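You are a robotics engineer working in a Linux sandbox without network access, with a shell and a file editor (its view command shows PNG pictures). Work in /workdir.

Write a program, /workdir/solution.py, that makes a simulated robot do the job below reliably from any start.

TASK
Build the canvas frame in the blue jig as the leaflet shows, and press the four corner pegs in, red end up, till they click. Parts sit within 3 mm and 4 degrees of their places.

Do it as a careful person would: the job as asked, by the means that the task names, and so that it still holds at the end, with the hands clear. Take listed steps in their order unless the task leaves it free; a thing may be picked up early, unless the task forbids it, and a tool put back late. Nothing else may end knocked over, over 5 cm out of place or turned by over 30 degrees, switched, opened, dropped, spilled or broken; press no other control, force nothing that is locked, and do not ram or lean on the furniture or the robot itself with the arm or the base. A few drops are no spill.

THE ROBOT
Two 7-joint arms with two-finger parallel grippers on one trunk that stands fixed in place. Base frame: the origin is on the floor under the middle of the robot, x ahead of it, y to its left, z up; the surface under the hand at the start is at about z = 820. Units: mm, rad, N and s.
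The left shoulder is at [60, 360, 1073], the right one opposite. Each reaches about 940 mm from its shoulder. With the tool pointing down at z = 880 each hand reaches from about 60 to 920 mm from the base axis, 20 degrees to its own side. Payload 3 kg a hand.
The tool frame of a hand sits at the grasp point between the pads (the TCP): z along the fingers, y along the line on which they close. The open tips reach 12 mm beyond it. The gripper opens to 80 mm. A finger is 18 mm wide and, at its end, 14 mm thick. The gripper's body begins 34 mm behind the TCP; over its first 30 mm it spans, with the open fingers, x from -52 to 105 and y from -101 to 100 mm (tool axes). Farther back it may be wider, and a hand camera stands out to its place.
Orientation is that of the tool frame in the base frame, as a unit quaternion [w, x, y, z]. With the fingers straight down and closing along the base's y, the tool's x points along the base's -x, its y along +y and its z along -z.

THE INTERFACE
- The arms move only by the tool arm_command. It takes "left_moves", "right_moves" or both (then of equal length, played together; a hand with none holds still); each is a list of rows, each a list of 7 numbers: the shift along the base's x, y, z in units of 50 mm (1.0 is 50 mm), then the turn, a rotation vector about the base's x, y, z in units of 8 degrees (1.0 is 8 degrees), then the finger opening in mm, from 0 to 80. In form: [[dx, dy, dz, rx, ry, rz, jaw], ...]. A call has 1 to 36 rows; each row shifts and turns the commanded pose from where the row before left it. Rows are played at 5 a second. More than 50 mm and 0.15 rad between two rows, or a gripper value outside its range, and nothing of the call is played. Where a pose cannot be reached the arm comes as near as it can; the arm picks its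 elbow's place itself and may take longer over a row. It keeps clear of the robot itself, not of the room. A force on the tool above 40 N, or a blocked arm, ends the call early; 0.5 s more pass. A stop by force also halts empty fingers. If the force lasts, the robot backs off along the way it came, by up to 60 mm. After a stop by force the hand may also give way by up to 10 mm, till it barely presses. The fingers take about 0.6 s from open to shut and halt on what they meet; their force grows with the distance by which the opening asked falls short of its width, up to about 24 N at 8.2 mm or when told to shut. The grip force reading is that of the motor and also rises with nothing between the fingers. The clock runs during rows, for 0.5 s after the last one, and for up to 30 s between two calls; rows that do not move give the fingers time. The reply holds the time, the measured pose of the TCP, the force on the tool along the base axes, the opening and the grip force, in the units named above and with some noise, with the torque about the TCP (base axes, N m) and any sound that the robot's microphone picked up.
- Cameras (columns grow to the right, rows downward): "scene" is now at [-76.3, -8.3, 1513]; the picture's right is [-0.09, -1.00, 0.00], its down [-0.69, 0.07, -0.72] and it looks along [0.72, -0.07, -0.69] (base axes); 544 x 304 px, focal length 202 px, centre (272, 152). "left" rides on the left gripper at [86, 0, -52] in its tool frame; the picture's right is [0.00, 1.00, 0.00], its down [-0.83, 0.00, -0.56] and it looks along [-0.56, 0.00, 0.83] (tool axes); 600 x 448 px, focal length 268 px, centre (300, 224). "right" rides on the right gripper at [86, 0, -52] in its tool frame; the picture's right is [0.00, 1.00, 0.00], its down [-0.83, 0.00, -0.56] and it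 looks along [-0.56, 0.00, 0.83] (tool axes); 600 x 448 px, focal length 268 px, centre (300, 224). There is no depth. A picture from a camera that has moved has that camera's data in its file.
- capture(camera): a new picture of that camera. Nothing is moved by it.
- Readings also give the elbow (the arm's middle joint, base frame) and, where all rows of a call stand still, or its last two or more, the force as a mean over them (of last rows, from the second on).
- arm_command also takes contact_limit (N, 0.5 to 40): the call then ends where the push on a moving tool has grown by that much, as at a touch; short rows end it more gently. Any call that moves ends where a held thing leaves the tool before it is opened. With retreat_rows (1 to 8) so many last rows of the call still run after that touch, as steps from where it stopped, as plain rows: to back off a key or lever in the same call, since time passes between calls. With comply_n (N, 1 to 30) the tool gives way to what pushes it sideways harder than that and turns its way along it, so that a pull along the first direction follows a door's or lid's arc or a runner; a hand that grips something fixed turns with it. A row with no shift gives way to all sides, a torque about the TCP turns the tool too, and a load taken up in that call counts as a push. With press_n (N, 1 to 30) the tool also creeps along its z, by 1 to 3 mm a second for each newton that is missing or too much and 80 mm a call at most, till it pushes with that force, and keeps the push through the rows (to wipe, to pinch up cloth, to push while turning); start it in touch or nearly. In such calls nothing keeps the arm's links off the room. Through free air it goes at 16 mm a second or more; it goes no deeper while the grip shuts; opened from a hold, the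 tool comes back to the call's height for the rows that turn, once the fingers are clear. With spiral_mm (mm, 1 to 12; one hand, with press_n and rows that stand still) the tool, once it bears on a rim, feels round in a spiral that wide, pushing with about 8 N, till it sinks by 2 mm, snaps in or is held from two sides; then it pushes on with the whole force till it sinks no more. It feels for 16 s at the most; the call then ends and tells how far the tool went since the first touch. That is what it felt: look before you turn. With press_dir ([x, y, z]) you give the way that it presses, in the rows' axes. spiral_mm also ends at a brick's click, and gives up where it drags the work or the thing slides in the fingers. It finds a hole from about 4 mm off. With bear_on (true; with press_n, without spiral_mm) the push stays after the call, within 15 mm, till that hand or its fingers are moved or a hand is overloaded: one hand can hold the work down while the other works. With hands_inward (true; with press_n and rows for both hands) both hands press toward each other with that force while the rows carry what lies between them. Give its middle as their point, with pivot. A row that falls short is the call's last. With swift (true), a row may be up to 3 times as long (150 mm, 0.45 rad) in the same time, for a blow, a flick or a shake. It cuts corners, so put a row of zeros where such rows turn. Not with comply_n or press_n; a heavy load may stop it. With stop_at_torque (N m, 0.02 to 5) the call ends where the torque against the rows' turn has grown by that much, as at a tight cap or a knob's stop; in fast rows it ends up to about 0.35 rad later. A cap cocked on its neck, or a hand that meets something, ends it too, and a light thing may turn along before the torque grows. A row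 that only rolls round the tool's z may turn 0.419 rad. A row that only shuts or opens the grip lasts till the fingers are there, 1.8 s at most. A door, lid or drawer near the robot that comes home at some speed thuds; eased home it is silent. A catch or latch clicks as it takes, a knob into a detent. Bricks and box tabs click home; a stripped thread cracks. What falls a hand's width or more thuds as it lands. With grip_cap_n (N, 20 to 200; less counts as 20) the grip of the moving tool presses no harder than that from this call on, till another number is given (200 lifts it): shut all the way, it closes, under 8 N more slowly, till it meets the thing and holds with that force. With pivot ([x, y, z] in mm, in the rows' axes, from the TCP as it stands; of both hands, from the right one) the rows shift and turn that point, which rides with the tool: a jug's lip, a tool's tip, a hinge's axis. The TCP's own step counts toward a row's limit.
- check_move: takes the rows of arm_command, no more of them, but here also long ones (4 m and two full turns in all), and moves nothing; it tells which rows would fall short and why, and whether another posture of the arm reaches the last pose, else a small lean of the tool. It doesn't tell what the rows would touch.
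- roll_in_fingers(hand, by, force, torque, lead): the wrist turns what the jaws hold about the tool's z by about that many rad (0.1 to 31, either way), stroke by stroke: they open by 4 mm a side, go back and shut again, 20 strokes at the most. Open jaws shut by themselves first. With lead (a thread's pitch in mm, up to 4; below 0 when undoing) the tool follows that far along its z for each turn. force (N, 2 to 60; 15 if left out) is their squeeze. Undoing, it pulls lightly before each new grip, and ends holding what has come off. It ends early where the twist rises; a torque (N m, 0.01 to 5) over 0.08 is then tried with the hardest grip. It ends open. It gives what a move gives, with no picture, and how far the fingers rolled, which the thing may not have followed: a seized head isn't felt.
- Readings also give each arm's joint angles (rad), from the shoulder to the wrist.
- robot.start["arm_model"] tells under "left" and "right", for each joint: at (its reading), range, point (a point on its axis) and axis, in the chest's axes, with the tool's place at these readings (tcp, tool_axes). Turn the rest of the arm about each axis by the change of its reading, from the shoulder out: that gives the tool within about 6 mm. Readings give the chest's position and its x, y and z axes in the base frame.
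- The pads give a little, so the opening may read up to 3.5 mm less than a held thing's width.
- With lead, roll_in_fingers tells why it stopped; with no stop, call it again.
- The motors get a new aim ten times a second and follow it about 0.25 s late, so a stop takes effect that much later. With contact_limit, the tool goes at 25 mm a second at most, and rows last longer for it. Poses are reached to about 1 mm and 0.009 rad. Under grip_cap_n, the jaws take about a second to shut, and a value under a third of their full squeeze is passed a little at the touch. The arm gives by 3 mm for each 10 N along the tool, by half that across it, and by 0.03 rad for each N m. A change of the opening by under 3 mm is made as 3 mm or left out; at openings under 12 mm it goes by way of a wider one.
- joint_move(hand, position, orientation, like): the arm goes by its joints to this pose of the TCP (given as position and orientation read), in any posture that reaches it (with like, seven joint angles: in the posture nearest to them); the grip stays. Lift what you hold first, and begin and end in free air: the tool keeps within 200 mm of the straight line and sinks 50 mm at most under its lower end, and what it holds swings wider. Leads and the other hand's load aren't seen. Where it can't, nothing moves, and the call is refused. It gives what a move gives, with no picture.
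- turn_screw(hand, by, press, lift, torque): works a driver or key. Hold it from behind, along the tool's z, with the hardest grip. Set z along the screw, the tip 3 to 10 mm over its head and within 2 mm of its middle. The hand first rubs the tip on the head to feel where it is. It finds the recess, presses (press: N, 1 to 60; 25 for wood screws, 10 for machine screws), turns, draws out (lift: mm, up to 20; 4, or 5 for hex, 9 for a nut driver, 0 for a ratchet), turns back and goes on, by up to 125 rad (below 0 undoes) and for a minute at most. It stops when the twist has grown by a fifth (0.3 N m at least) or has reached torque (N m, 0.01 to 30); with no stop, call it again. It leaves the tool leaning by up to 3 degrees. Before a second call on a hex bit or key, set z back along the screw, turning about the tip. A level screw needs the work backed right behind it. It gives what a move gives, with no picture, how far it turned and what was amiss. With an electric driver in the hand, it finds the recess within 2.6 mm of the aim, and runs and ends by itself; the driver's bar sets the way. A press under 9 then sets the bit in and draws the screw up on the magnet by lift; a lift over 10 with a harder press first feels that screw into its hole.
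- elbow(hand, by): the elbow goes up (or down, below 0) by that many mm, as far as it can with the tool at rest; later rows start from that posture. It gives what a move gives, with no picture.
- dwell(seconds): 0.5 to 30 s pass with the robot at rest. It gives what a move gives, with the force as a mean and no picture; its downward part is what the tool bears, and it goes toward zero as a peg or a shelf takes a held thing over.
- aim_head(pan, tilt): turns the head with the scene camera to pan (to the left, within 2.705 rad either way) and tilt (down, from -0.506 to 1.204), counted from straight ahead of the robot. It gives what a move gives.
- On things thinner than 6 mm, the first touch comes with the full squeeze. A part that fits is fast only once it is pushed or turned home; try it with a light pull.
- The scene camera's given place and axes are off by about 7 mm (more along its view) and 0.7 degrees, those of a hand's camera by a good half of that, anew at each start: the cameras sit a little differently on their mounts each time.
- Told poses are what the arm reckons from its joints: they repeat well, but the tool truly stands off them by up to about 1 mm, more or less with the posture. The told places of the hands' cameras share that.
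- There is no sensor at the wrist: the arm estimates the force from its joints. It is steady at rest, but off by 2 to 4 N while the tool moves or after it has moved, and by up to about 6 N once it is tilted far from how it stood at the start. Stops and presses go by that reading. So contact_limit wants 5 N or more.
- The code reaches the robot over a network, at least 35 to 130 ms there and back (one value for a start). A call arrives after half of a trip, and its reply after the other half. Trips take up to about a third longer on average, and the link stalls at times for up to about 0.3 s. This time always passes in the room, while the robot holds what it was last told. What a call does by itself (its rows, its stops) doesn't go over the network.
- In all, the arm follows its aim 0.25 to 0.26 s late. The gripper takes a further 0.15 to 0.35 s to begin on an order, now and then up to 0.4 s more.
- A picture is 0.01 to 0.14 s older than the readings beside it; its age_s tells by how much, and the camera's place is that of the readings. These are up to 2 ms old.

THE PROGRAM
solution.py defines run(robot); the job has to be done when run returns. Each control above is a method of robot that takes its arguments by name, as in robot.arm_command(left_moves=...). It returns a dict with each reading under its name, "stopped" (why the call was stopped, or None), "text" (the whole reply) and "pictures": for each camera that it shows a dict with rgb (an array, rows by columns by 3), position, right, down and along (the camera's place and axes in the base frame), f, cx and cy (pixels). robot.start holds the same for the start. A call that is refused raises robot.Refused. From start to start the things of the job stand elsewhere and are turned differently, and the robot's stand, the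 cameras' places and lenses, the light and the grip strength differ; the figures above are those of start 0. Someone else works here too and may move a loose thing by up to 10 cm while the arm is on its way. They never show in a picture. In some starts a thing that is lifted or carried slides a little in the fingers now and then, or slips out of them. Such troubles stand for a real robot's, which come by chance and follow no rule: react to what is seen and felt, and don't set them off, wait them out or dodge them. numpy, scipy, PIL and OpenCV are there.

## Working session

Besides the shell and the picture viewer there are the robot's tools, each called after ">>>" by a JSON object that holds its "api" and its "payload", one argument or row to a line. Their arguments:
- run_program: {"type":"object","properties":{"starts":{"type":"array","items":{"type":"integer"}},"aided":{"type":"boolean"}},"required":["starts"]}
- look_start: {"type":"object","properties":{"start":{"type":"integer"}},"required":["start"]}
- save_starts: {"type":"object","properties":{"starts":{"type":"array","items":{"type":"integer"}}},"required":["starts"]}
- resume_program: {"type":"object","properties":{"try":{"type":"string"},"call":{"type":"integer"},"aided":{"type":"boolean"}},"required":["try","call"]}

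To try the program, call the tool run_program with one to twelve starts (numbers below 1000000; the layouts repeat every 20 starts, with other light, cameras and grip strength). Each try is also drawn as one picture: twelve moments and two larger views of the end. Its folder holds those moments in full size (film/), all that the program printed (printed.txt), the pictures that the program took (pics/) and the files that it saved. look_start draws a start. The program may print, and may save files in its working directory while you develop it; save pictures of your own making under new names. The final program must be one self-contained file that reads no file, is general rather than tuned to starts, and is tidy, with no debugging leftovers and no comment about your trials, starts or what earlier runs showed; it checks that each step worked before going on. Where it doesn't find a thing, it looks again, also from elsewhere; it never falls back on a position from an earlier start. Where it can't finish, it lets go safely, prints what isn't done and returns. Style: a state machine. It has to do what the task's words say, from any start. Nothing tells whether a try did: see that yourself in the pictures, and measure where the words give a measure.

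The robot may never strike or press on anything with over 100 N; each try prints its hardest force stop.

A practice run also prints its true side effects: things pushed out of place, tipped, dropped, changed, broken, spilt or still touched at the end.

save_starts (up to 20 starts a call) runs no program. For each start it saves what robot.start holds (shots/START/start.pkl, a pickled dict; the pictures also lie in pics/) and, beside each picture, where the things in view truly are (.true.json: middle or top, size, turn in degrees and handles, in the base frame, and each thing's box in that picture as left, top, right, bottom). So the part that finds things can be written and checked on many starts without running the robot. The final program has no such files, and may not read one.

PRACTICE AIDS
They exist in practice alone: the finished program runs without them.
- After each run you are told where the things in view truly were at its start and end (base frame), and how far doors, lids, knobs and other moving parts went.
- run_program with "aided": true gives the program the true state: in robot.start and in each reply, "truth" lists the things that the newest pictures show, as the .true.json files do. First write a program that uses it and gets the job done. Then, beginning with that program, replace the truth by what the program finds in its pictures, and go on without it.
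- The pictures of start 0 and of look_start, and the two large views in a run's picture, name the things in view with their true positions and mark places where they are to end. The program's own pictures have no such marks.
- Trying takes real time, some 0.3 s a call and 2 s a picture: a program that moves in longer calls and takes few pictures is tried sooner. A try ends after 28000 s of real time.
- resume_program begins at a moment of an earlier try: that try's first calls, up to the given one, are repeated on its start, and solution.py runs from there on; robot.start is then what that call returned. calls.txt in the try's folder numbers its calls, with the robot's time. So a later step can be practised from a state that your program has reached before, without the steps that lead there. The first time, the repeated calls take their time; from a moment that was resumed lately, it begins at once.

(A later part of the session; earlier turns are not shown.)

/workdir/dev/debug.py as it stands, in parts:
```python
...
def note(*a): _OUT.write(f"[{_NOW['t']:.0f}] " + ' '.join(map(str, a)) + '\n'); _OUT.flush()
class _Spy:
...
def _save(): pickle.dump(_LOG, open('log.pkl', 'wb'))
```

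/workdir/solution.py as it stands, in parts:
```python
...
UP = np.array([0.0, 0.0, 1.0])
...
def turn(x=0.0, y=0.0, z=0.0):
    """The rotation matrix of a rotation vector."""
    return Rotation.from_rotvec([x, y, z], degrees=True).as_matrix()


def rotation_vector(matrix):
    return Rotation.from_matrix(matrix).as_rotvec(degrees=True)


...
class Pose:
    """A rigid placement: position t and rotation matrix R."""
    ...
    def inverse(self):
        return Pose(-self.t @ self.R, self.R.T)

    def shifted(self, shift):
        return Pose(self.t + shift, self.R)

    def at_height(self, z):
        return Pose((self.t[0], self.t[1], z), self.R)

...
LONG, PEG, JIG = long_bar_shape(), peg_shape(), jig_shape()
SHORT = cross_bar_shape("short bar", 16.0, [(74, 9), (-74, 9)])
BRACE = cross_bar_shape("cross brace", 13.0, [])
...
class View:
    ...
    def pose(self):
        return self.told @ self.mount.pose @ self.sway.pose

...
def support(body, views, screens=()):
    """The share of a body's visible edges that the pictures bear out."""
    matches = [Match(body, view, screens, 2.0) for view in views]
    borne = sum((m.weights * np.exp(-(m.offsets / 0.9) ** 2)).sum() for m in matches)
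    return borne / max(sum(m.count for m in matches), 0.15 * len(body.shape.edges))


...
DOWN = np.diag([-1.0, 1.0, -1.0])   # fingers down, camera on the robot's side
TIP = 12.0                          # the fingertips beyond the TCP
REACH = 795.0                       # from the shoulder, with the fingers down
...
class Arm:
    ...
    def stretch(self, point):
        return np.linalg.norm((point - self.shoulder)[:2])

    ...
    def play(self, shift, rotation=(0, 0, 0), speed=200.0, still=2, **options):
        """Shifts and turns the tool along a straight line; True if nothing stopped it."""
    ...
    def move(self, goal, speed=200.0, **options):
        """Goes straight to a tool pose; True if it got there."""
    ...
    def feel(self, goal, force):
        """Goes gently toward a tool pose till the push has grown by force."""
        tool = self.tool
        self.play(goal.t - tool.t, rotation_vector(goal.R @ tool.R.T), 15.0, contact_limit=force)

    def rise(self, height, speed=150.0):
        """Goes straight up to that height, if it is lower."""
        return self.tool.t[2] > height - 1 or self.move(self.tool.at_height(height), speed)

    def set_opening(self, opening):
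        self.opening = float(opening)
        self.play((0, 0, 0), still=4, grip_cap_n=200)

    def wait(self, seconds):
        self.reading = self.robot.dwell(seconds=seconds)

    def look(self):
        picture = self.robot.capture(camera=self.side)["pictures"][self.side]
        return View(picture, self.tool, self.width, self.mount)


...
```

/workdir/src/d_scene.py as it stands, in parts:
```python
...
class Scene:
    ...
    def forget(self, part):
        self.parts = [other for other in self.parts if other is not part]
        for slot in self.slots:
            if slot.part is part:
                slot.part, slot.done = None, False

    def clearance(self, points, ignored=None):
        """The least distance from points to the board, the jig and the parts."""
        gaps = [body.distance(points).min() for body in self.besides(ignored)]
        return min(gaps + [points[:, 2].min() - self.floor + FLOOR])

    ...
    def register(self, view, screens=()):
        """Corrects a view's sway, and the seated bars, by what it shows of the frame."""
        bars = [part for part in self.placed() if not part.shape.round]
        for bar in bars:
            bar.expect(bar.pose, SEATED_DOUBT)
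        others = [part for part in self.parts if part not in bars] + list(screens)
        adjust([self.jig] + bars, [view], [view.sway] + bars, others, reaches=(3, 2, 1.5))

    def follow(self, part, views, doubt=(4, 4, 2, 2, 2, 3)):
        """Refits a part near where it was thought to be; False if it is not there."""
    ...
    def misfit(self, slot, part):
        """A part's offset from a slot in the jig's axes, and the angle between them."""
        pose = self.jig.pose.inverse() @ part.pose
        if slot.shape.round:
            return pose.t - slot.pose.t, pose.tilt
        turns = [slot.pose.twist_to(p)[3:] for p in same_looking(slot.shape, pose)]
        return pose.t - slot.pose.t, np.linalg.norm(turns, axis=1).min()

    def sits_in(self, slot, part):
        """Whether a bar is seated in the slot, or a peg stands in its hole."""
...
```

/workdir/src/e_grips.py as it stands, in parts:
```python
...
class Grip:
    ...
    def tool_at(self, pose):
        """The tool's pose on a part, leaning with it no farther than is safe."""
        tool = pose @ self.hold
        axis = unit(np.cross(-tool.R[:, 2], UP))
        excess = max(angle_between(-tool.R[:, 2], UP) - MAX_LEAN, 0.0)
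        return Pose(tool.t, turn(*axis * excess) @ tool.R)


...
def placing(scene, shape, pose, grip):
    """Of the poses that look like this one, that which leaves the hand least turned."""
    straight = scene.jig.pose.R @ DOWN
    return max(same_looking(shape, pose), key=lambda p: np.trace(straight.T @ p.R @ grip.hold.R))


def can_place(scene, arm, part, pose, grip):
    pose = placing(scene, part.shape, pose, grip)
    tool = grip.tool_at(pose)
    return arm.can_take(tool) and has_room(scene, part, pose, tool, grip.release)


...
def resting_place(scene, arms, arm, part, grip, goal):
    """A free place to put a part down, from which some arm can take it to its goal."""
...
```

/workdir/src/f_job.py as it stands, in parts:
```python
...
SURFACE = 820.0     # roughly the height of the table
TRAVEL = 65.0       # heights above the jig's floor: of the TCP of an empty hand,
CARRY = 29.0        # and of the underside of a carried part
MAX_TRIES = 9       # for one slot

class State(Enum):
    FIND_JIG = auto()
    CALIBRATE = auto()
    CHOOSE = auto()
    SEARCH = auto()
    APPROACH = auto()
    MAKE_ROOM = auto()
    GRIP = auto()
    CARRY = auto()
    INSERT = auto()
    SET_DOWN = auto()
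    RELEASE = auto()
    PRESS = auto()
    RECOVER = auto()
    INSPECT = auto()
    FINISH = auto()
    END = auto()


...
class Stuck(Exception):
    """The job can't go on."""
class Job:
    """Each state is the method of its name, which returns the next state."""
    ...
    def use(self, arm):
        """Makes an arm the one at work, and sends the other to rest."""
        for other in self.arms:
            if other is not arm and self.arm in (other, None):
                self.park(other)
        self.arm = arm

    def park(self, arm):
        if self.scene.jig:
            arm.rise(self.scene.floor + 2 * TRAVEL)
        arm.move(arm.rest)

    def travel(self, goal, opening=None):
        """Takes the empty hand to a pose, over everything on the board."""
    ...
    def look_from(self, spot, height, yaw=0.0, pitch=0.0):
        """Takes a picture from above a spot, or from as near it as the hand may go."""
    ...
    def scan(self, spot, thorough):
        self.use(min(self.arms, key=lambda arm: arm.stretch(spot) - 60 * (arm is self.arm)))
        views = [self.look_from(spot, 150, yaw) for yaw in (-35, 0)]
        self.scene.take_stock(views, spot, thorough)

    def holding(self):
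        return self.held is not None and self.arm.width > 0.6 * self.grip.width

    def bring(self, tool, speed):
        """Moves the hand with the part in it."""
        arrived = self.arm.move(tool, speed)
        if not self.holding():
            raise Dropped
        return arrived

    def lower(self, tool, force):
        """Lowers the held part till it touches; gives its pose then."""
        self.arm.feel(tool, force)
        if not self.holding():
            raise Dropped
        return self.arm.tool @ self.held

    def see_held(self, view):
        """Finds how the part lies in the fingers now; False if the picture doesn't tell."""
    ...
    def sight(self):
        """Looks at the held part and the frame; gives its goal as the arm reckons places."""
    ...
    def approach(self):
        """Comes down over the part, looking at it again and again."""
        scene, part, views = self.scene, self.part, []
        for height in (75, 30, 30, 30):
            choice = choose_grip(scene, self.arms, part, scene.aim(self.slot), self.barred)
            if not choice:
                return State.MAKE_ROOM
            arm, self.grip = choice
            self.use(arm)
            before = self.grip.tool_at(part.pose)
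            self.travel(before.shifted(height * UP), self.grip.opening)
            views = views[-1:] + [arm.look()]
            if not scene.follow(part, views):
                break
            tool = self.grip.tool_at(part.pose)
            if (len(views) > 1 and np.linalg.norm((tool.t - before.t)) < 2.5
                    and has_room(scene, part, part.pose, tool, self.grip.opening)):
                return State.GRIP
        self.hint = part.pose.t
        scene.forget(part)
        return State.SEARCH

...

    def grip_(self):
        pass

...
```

```bash
cd /workdir && python3 - <<'E'
s=open('src/f_job.py').read()
s=s[:s.index("    def grip_(self):")]
s=s.replace("    GRIP = auto()","    GRASP = auto()").replace("State.GRIP","State.GRASP")
s=s.replace("""TRAVEL = 65.0       # heights above the jig's floor: of the TCP of an empty hand,
CARRY = 29.0        # and of the underside of a carried part
""","""TRAVEL = 65.0       # the TCP of an empty hand above the jig's floor
HOVER = {LONG: 17.0, BRACE: 12.5, SHORT: 12.5, PEG: 22.0}   # a part above its seat, just clear
""")
s+='''    def grasp(self):
        arm, grip, part = self.arm, self.grip, self.part
        tool = grip.tool_at(part.pose)
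        arm.move(tool.shifted(20 * UP))
        arm.feel(tool, 10)
        if arm.tool.t[2] < tool.t[2] + 2.5:
            arm.set_opening(0)
            if -3.5 < arm.width - grip.width < 7:
                self.held = tool.inverse() @ part.pose
                return State.CARRY
            arm.set_opening(grip.opening)
        self.barred.append(tool)
        self.hint = part.pose.t
        return State.SEARCH

    def carry(self):
        """Lifts the part and takes it, low and slowly, to its slot or to a place to regrip it."""
        scene, arm, grip, part = self.scene, self.arm, self.grip, self.part
        self.bring(arm.tool.shifted(22 * UP), 50)
        self.see_held(arm.look())
        goal, self.goal = scene.aim(self.slot), None
        crooked = np.linalg.norm(rotation_vector(self.held.R @ grip.hold.R)) > MAX_LEAN
        crooked = crooked or arm.width > grip.width + 1
        if crooked or not can_place(scene, arm, part, goal, grip):
            goal = self.goal = resting_place(scene, self.arms, arm, part, grip, goal)
            if goal is None:
                raise Stuck(f"there is no place to regrip the {part.shape.name}")
        start, end = arm.tool, grip.tool_at(placing(scene, part.shape, goal, grip))
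        swing = rotation_vector(end.R @ start.R.T)
        for height in start.t[2] + np.arange(0, 80, 4):
            path = [Pose(start.t + share * (end.t - start.t), turn(*share * swing) @ start.R)
                    for share in np.linspace(0, 1, 25)]
            points = np.vstack([(p.at_height(height) @ self.held)(part.shape.cloud) for p in path])
            if scene.clearance(points, part) > 9:
                break
        if height > start.t[2]:
            self.bring(start.at_height(height), 50)
        self.bring(end.at_height(height), 60 if part.shape.round else 100)
        return State.INSERT if self.goal is None or part.shape.round else State.SET_DOWN

    def align(self):
        """Brings the held part squarely over its goal; gives that goal."""
        for _ in range(4):
            goal = self.sight()
            above = goal.shifted(HOVER[self.part.shape] * UP)
            misses = above(self.part.shape.cloud) - self.part.points()
            if (np.abs(misses).max(0) < (0.8, 0.8, 2.0)).all():
                break
            self.bring(above @ self.held.inverse(), 50)
        self.bring(above.shifted(-1.5 * UP) @ self.held.inverse(), 50)
        return goal

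    def insert(self):
        arm, shape = self.arm, self.part.shape
        for _ in range(4):
            goal = self.align()
            depth = goal.t[2] + (11.0 if shape.round else 2.0)
            seat = self.lower(goal.shifted(-3 * UP) @ self.held.inverse(), 8)
            if seat.t[2] > depth:
                arm.play((0, 0, 0), press_n=9, spiral_mm=3)
                seat = arm.tool @ self.held
            if seat.t[2] <= depth:
                break
            self.bring(goal.shifted((HOVER[shape] + 2) * UP) @ self.held.inverse(), 50)
        else:
            return State.SET_DOWN
        if shape is LONG:
            arm.play(self.scene.jig.pose.R[:, 0] * 1.5 * np.sign(self.slot.pose.t[0]), speed=10)
        return State.RELEASE

    def set_down(self):
        self.lower(self.arm.tool.shifted(-70 * UP), 6)
        return State.RELEASE

    def release(self):
        """Lets go, and looks at where the part has come to lie."""
        scene, arm, part = self.scene, self.arm, self.part
        part.pose, self.held, self.barred = arm.tool @ self.held, None, []
        arm.set_opening(self.grip.release)
        arm.move(Pose(arm.tool.t + 45 * UP, arm.tool.R))
        view = arm.look()
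        scene.register(view)
        if scene.follow(part, [view], (1, 1, 4, 3, 3, 1) if part.shape.round else (2, 2, 2, 3, 2, 2)):
            return State.CHOOSE
        scene.forget(part)
        self.hint = part.pose.t
        return State.SEARCH

    def press(self):
        """Presses a peg home with the tips of the shut fingers."""
        scene, slot = self.scene, self.slot
        peg, home = slot.part, scene.aim(slot)
        self.use(min(self.arms, key=lambda arm: arm.stretch(home.t) - 400 * (
            arm is self.arm and arm.stretch(home.t) <= REACH)))
        arm, lever = self.arm, (PEG.half[2] + TIP) * UP
        above = Pose(peg.pose.t + lever + 8 * UP, scene.jig.pose.R @ DOWN)
        self.travel(above.shifted(12 * UP), 0)
        arm.move(above)
        for force in (22, 32):
            arm.feel(above.at_height(home.t[2] - 6).shifted(lever), force)
            depth = arm.tool.t[2] - lever[2] - home.t[2]
            clicked = "snap" in arm.reading["text"]
            arm.move(above)
            if clicked:
                break
        slot.done = clicked or abs(depth) < 2
        peg.pose = home.shifted(max(depth, 0) * UP)
        if not slot.done:
            scene.forget(peg)
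            self.hint = home.t
            return State.SEARCH
        return State.CHOOSE

    def recover(self):
        """Waits for a part that has slipped out to come to rest."""
        self.hint, self.held = (self.arm.tool @ self.held).t, None
        self.scene.forget(self.part)
        self.arm.wait(1.0)
        self.arm.rise(self.scene.floor + TRAVEL + 15)
        return State.SEARCH

    def inspect(self):
        """Looks the finished frame over."""
        scene = self.scene
        self.inspections += 1
        views = [self.look_from(scene.jig.pose((-20, 0, 0)), 120, yaw) for yaw in (-30, 0)]
        for view in views:
            scene.register(view)
        for slot in scene.slots:
            part = slot.part
            seen = scene.follow(part, views, (1, 1, 2, 1, 1, 1))
            if not (seen and scene.sits_in(slot, part) and scene.misfit(slot, part)[0][2] < 3):
                scene.forget(part)
                self.hint = part.pose.t
        if self.hint is None or self.inspections > 2:
            return State.FINISH
        self.scan(self.hint, True)
        self.hint = None
        return State.CHOOSE

    def finish(self):
        """Lets go of anything held, takes the hands away and tells what is not done."""
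        if self.holding():
            self.arm.feel(self.arm.tool.shifted(-80 * UP), 6)
            self.arm.set_opening(self.grip.release)
        for arm in self.arms:
            self.park(arm)
        undone = [slot.name for slot in self.scene.slots if not slot.done]
        print("Not done: " + ", ".join(undone) + "." if undone else "The frame is built and pegged.")
        return State.END


def run(robot):
    Job(robot).run()
'''
open('src/f_job.py','w').write(s)
E
cat > dev/debug2.py <<'E'
def _rel(job, p): return np.round(p - (job.scene.jig.pose.t if job.scene.jig else 0), 1)
def _true(job, shape=None, near=None):
    key = {'long bar': 'long', 'short bar': 'short', 'cross brace': 'brace', 'peg': 'peg'}
    T = [t for t in _NOW['truth'] if any(k in t['name'] for k in ([key[shape.name]] if shape else key.values())) and 'rack' not in t['name']]
    if near is not None: T = sorted(T, key=lambda t: np.linalg.norm(np.array(t['centre']) - near))[:1]
    return ' '.join(f"{t['name'].split()[0 if 'peg' not in t['name'] else 1][:2]}{_rel(job, np.array(t['centre'])).round().astype(int)}y{t['yaw']:.0f}t{t['tilt']}" for t in T)
_JOB = []
def _wrap(cls, name, after):
    f = getattr(cls, name)
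    def g(self, *a, **k):
        r = f(self, *a, **k); after(self, r, *a, **k); return r
    setattr(cls, name, g)
for _s in State:
    if _s is State.END: continue
    def _mk(name, f):
        def g(self):
            _NOW['state'] = name
            if name != 'choose': note(name.upper(), self.slot.name if self.slot else '', self.arm.side[0] if self.arm else '', f"#{_NOW.get('n')} pic{len(_LOG)}")
            return f(self)
        return g
    setattr(Job, _s.name.lower(), _mk(_s.name.lower(), getattr(Job, _s.name.lower())))
def _desc(b): return f"{b.shape.name[:5]} {_rel(_JOB[0], b.pose.t)} y{b.pose.yaw:.1f} t{b.pose.tilt:.1f}"
_bf = best_fit
def best_fit(*a, **k):
    r = _bf(*a, **k); _NOW['merit'] = r[0]; _NOW['fit'] = r[1]; return r
_wrap(Scene, 'follow', lambda s, r, part, views, *a: note('  follow', r, _desc(part), f"m{_NOW['merit']:.2f}", '|', _true(_JOB[0], part.shape, part.pose.t)))
_wrap(Scene, 'discover', lambda s, r, shape, views, spot, th: note('  discover', r, th, _desc(_NOW['fit']) if _NOW['fit'] else shape.name, f"m{_NOW['merit']:.2f}", '|', _true(_JOB[0], shape, _NOW['fit'].pose.t) if r else ''))
_wrap(Scene, 'calibrate', lambda s, r, views, e: note('  calib', r, s.jig.pose.t, round(s.jig.pose.yaw, 2), np.round([support(s.jig, [v]) for v in views], 2).tolist()))
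_wrap(Job, 'see_held', lambda j, r, view: note('  held', r, f"m{_NOW['merit']:.2f}", (j.held @ j.grip.hold).t + j.grip.hold.R @ np.zeros(3), rotation_vector(j.held.R @ j.grip.hold.R), 'w', j.arm.width))
_wrap(Job, 'sight', lambda j, r: note('  sight miss', (r.t - j.part.pose.t), rotation_vector(r.R @ j.part.pose.R.T), 'goal', _rel(j, r.t)))
_wrap(Job, 'lower', lambda j, r, tool, f: note('  lowered', _rel(j, r.t), 'tool miss', tool.t - j.arm.tool.t, rotation_vector(tool.R @ j.arm.tool.R.T), 'F', j.arm.reading[j.arm.side + '_force'], '|', _true(j, j.part.shape, r.t)))
_wrap(Job, 'press', lambda j, r: note('  pressed', j.slot.done, _desc(j.slot.part) if j.slot.part else None))
_wrap(Job, 'inspect', lambda j, r: note('  END', _true(j)))
_wrap(Job, 'search', lambda j, r: note('  ALL', _true(j)))
_print = print
def print(*a): note('PRINT', *a); _print(*a)
def run(robot):
    job = Job(_Spy(robot)); _JOB.append(job)
    try: job.run()
    except Exception:
        import traceback; note(traceback.format_exc()); raise
    finally: _save()
E
cat > dev/mk.sh <<'E'
#!/bin/bash
cd /workdir
if [ "$1" = final ]; then cat src/*.py > solution.py; else cat src/*.py dev/debug.py dev/debug2.py "$@" > solution.py; fi
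python3 -m py_compile solution.py && (python3 -m pyflakes solution.py 2>/dev/null | grep -v redefinition | head)
E
chmod +x dev/mk.sh; dev/mk.sh
```

```text
(no output)
```

>>> {"api": "run_program", "payload": {
  "starts": [4],
  "aided": true
}}

```text
start 4: the program ran to its end; ended at 840 s after 561 calls; force stops 7, the hardest at 46 N; side effects: none; picture: runs/009_start4/film.png
truly, at the start (base frame, mm): squaring jig middle [571.0, -100.0, 855.0], turned -90.0 degrees; long frame bar middle [493.0, 168.0, 855.0], turned -90.0 degrees; short frame bar middle [571.0, -290.0, 855.0], turned 0.0 degrees; long frame bar middle [568.0, 168.0, 855.0], turned -90.0 degrees; short frame bar middle [571.0, -440.0, 855.0], turned 0.0 degrees; cross brace middle [571.0, -365.0, 855.0], turned 0.0 degrees; corner peg middle [651.0, 245.0, 860.0], turned -90.0 degrees; corner peg middle [651.0, 193.0, 860.0], turned -90.0 degrees; corner peg middle [651.0, 141.0, 860.0], turned -90.0 degrees; corner peg middle [651.0, 89.0, 860.0], turned -90.0 degrees; canvas frame leaflet middle [772.0, -256.0, 963.0], turned -89.0 degrees; tube cap middle [584.0, 321.0, 841.0], turned 91.0 degrees; tube cap middle [536.0, 321.0, 841.0], turned 91.0 degrees; tube cap middle [488.0, 321.0, 841.0], turned 91.0 degrees; muller middle [723.0, 285.0, 872.0], turned -90.0 degrees; frame parts board middle [571.0, -100.0, 837.0], turned -90.0 degrees
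truly, at the end (base frame, mm): squaring jig middle [570.0, -100.0, 855.0], turned -90.0 degrees; long frame bar middle [496.0, -100.0, 861.0], turned -90.0 degrees; short frame bar middle [571.0, 4.0, 861.0], turned 0.0 degrees; long frame bar middle [644.0, -100.0, 861.0], turned -90.0 degrees; short frame bar middle [570.0, -204.0, 861.0], turned 0.0 degrees; cross brace middle [571.0, -100.0, 861.0], turned 0.0 degrees; corner peg middle [651.0, 245.0, 860.0], turned -90.0 degrees; corner peg middle [651.0, 193.0, 860.0], turned -90.0 degrees; corner peg middle [651.0, 141.0, 860.0], turned -90.0 degrees; corner peg middle [651.0, 89.0, 860.0], turned -90.0 degrees; paint tube middle [488.0, 392.0, 831.0], turned 91.0 degrees; sponge middle [523.0, -575.0, 838.0]; paint tube middle [536.0, 392.0, 831.0], turned 91.0 degrees; paint tube middle [584.0, 392.0, 831.0], turned 91.0 degrees; tube cap middle [584.0, 321.0, 841.0], turned 91.0 degrees; paint dish middle [663.0, 525.0, 830.0], turned -90.0 degrees
truly, parts that move: hair dryer power switch turns from 0 (shut) to 50 (open) degrees: -0 at the start, -0 to -0 on the way, -0 at the end; studio bench spare tubes drawer slides from 0 (shut) to 523 (open) mm: 0 at the start, 0 to 0 on the way, 0 at the end; brush washer start button slides from 0 (shut) to 4 (open) mm: -0 at the start, -0 to -0 on the way, -0 at the end
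Stopping: the far right peg would not go in.
Not done: far right peg, near right peg, far left peg, near left peg.
```

```bash
cd /workdir && cut -c1-170 runs/009_start4/out.txt | head -120
```

```text
[0] FIND_JIG   #2 pic0
[0] CALIBRATE   #4 pic2
[19]   calib True [570.8 -99.8 850.5] -0.07 [0.75, 0.74, 0.8, 0.8, 0.68]
[26]   discover False False long  [ -23.7 -189.5    2.8] y-0.6 t1.7 m0.40 | 
[26]   discover False False cross [ -54.7 -303.5   -1.4] y0.7 t4.4 m0.26 | 
[26]   discover True False short [   0.1 -189.6    2.8] y-0.2 t0.8 m0.86 | sh[   0 -190    4]y0t0
[26]   discover False False short bar m0.00 | 
[26]   discover True False peg [-96.  -98.8   0.7] y-0.0 t2.0 m0.52 | pe[ 80 189  10]y-90t0
[26]   discover False False peg [  79.1 -199.4    7.7] y-1.1 t16.2 m0.32 | 
[48]   calib True [570.8 -99.8 850.7] -0.07 [0.77, 0.81, 0.76, 0.79, 0.64]
[55]   discover True False long  [-78.3 268.1   3.2] y-90.1 t0.8 m0.82 | lo[-78 268   4]y-90t0
[55]   discover True False long  [ -3.1 268.1   3.1] y-90.1 t0.6 m0.80 | lo[ -3 268   4]y-90t0
[55]   discover False False cross [106.9 196.7   1.7] y-90.6 t2.7 m0.31 | 
[55]   discover False False short [109.3 211.7   4.7] y-90.3 t7.7 m0.26 | 
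[55]   discover False False peg [-96.5 104.1   1.4] y-0.0 t3.0 m0.36 | 
[55] APPROACH far long bar l #36 pic16
[66]   follow True long  [ -3.1 267.8   2.9] y-90.1 t0.3 m0.75 | lo[ -3 268   4]y-90t0
[67]   follow True long  [ -3.1 267.9   3. ] y-90.1 t0.3 m0.71 | lo[ -3 268   4]y-90t0
[67] GRASP far long bar r #41 pic18
[73] CARRY far long bar r #44 pic18
[75]   held False m0.31 [-0. -0. -0.] [-0.  0. -0.] w 73.0
[80] INSERT far long bar r #48 pic19
[80]   held False m0.38 [-0. -0. -0.] [-0.  0. -0.] w 73.0
[80]   sight miss [  0.    0.5 -24. ] [-0.3 -0.1  0.2] goal [74.1  0.2  8.9]
[82]   held False m0.37 [-0. -0. -0.] [-0.  0. -0.] w 73.0
[82]   sight miss [  0.3   0.2 -17.2] [0.3 0.1 0.2] goal [74.   0.2  8.8]
[86]    call 53 stopped in row 9 (right hand): the force on the tool changed by as muc
[86]   lowered [73.5  0.5  9.4] tool miss [ 0.3 -0.3 -3.8] [ 0.1  0.1 -0.2] F [-1.4, -2.6, 1.0] | lo[74  1 10]y-90t0
[87] RELEASE far long bar r #54 pic21
[90]   follow True long  [74.6  0.3  9.2] y-90.0 t0.1 m0.77 | lo[74  1 10]y-90t0
[90] APPROACH near long bar r #57 pic22
[97]   follow True long  [-78.1 267.9   3.1] y-90.1 t0.4 m0.64 | lo[-78 268   4]y-90t0
[99]   follow True long  [-78.  267.8   3.2] y-90.1 t1.0 m0.55 | lo[-78 268   4]y-90t0
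[99] GRASP near long bar l #63 pic24
[104] CARRY near long bar l #66 pic24
[106]   held True m0.48 [ -8.5  -0.3 -10.5] [0.6 4.1 0.8] w 73.0
[110] INSERT near long bar l #69 pic25
[110]   held False m0.30 [ -8.5  -0.3 -10.5] [0.6 4.1 0.8] w 73.0
[110]   sight miss [ -7.   -0.6 -27. ] [ 0.7 -4.5  0.8] goal [-74.   -0.2   8.9]
[114]   held False m0.19 [ -8.5  -0.3 -10.5] [0.6 4.1 0.8] w 73.0
[114]   sight miss [ -0.2   0.8 -20.5] [0.5 0.1 0.2] goal [-73.5  -0.1   9.1]
[118]   held False m0.18 [ -8.5  -0.3 -10.5] [0.6 4.1 0.8] w 73.0
[118]   sight miss [ -0.3   0.9 -20.3] [0.5 0.1 0.3] goal [-73.5  -0.    9.2]
[120]    call 80 stopped in row 2 (left hand): the force on the tool passed its limit a
[120]   held False m0.19 [ -8.5  -0.3 -10.5] [0.6 4.1 0.8] w 73.0
[120]   sight miss [  0.1   0.8 -20.2] [0.5 0.  0.3] goal [-73.4  -0.2   9.3]
[128]    call 87 stopped in row 2 (left hand): the force on the tool passed its limit a
[129]    call 88 stopped in row 3 (left hand): the force on the tool changed by as much
[129]   lowered [-72.2  -1.1  29.6] tool miss [ -1.3   0.9 -22.8] [0.6 0.1 0.1] F [-1.6, 0.6, -0.7] | lo[-79  -1  18]y-89t1
[137]    call 89 the left tool went since the first touch: [5.5, -0.1, -7.8] stopped in row 2 (left hand): it sank and bears again, or is held from
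[138]   held False m0.21 [ -8.5  -0.3 -10.5] [0.6 4.1 0.8] w 73.0
[138]   sight miss [ -1.    0.2 -20.3] [ 0.5  0.1 -0.2] goal [-73.2  -0.3   9.1]
[142]   held False m0.24 [ -8.5  -0.3 -10.5] [0.6 4.1 0.8] w 73.0
[142]   sight miss [ -1.4   0.4 -19.6] [ 0.2 -0.1 -0.4] goal [-73.3  -0.3   9.2]
[146]   held False m0.24 [ -8.5  -0.3 -10.5] [0.6 4.1 0.8] w 73.0
[146]   sight miss [ -1.2   0.4 -19.7] [ 0.3  0.1 -0.3] goal [-73.4  -0.2   9.1]
[148]    call 101 stopped in row 3 (left hand): the force on the tool passed its limit a
[148]   held False m0.20 [ -8.5  -0.3 -10.5] [0.6 4.1 0.8] w 73.2
[148]   sight miss [ -1.3   0.4 -19.5] [ 0.2 -0.1 -0.4] goal [-73.5  -0.3   9.2]
[157]    call 109 stopped in row 2 (left hand): the force on the tool passed its limit a
[157]   lowered [-72.1  -0.8  28.5] tool miss [ -1.    0.5 -22.4] [-0.1  0.3 -0.4] F [-1.7, -1.9, 0.9] | lo[-78   0  17]y-88t1
[166]    call 110 the left tool went since the first touch: [3.8, 0.5, -7.4] stopped in row 2 (left hand): it sank and bears again, or is held from
[167]   held False m0.25 [ -8.5  -0.3 -10.5] [0.6 4.1 0.8] w 73.0
[167]   sight miss [ -0.9   0.9 -20.5] [ 0.   0.2 -0. ] goal [-73.5  -0.2   9.3]
[171]   held False m0.23 [ -8.5  -0.3 -10.5] [0.6 4.1 0.8] w 73.0
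[171]   sight miss [ -1.    0.6 -19.8] [ 0.3 -0.  -0. ] goal [-73.7  -0.3   9.2]
[175]   held False m0.26 [ -8.5  -0.3 -10.5] [0.6 4.1 0.8] w 73.0
[175]   sight miss [ -1.2   0.5 -19.5] [ 0.1  0.  -0.2] goal [-73.7  -0.2   9.1]
[178]    call 122 stopped in row 3 (left hand): the force on the tool passed its limit a
[178]   held False m0.28 [ -8.5  -0.3 -10.5] [0.6 4.1 0.8] w 73.0
[178]   sight miss [ -1.1   0.4 -19.3] [-0.  -0.  -0.4] goal [-73.8  -0.2   9.2]
[186]    call 130 stopped in row 2 (left hand): the force on the tool passed its limit a
[186]   lowered [-72.9  -0.6  28.6] tool miss [ -0.6   0.5 -22.5] [-0.   0.1 -0.3] F [-3.0, -0.4, 1.0] | lo[-78   0  17]y-89t1
[192]    call 131 the left tool went since the first touch: [4.1, 0.7, -7.5] stopped in row 2 (left hand): it sank and bears again, or is held from
[193]   held False m0.26 [ -8.5  -0.3 -10.5] [0.6 4.1 0.8] w 73.0
[193]   sight miss [ -0.8   0.6 -19.9] [ 0.2 -0.1  0.1] goal [-73.9  -0.1   9.2]
[197]   held False m0.23 [ -8.5  -0.3 -10.5] [0.6 4.1 0.8] w 73.0
[197]   sight miss [ -0.7   0.4 -19.6] [ 0.1  0.1 -0.3] goal [-73.8  -0.2   9.3]
[201]   held False m0.22 [ -8.5  -0.3 -10.5] [0.6 4.1 0.8] w 73.0
[201]   sight miss [ -0.7   0.4 -19.5] [ 0.1 -0.1 -0.2] goal [-73.8  -0.1   9.2]
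[205]    call 144 stopped in row 3 (left hand): the force on the tool passed its limit a
[205]   held False m0.25 [ -8.5  -0.3 -10.5] [0.6 4.1 0.8] w 73.2
[205]   sight miss [ -0.7   0.4 -19.3] [-0.  -0.1 -0.3] goal [-73.9  -0.2   9.4]
[214]    call 152 stopped in row 3 (left hand): the force on the tool changed by as much
[214]   lowered [-72.8  -0.8  26. ] tool miss [ -0.7   0.8 -21.1] [-1.6 -0.1 -0.5] F [-1.8, -0.1, 3.7] | lo[-78   0  14]y-88t2
[220]    call 153 the left tool went since the first touch: [4.6, 1.2, -6.5] stopped in row 2 (left hand): it sank and bears again, or is held from
[221] SET_DOWN near long bar l #154 pic41
[222]    call 155 stopped in row 3 (left hand): the force on the tool changed by as much
[222]   lowered [-73.6  -0.3  28.8] tool miss [ -0.1   0.  -69.9] [0. 0. 0.] F [-1.2, -1.1, -1.2] | lo[-79   0  17]y-89t0
[222] RELEASE near long bar l #155 pic41
[225]   follow False long  [-73.6  -0.3  28.8] y-90.3 t0.2 m0.16 | lo[-77   0  14]y-88t17
[225] SEARCH near long bar l #158 pic42
[236]   follow True short [  -0.1 -190.3    2.6] y0.1 t0.6 m0.61 | sh[   0 -190    4]y0t0
[236]   follow False peg [-96.  -98.7   0.5] y-0.0 t2.0 m0.25 | pe[ 80 189   9]y-90t0
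[236]   discover True False long  [-76.4   0.4  13.2] y-88.3 t16.7 m0.69 | lo[-77   0  14]y-88t17
[236]   discover False False cross [  15.8 -145.1   -6.9] y0.5 t6.6 m0.34 | 
[236]   discover False False short [ -41.9 -148.1   -8.4] y0.0 t4.5 m0.25 | 
[236]   discover False False peg [  57.2 -125.2    2.5] y-0.1 t7.1 m0.40 | 
[236]   discover False True cross [ 50.9 -11.   28.2] y90.2 t26.7 m0.43 | 
[236]   discover False True short [47.9  6.9 28.5] y-91.2 t8.9 m0.35 | 
[236]   discover False True peg [  57.2 -125.2    2.5] y-0.1 t7.1 m0.40 | 
[249]   follow True long  [-76.5   0.1  13.6] y-88.4 t16.4 m0.80 | lo[-77   0  14]y-88t17
[249]   discover False False cross [ -32.5 -141.5    2. ] y-0.5 t3.6 m0.31 | 
[249]   discover False False short [ -29.5 -148.7   -3.2] y-0.3 t13.3 m0.29 | 
[249]   discover False False peg [-99.4 109.4   6.3] y0.3 t8.0 m0.41 | 
[249]   discover False True cross [ -31.6 -146.9   -4.4] y-0.5 t16.9 m0.32 | 
[249]   discover False True short [ -31.5 -148.4   -7.9] y-2.3 t9.1 m0.26 | 
[249]   discover False True peg [-108.    95.6   21. ] y0.1 t8.6 m0.38 | 
[261]   follow True long  [-76.6   0.4  13.4] y-88.4 t16.9 m0.71 | lo[-77   0  14]y-88t17
[261]   discover False False cross [ -47.7 -143.2    1.8] y-0.8 t4.2 m0.31 | 
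[261]   discover False False short [-119.    17.5   -0.2] y-90.2 t2.1 m0.40 | 
[261]   discover False False peg [ 75.2 -18.7  13.1] y-0.1 t8.0 m0.39 | 
[261]   discover True True cross [57.7  6.2 27.3] y-89.6 t6.3 m0.53 | cr[   0 -265    4]y0t0
[261]   discover False True short [-118.6    6.2   34.6] y-88.9 t16.4 m0.34 | 
[261]   discover True True peg [ 74.2 -19.   13.9] y-0.1 t7.2 m0.60 | pe[ 80 189   9]y-90t0
[261]   discover False True peg [-96.2 111.4   8.6] y0.3 t7.4 m0.37 | 
[273]   follow True short [   0.3 -190.3    2.6] y-0.1 t0.5 m0.75 | sh[   0 -190    4]y0t0
[273]   discover False False short [   1.6 -263.     1.4] y0.4 t5.2 m0.43 | 
[273]   discover False False peg [ -76.7 -126.9   13.5] y0.2 t9.5 m0.38 | 
[273]   discover False True short [   1.5 -264.8   -3.1] y-0.8 t18.6 m0.39 | 
```

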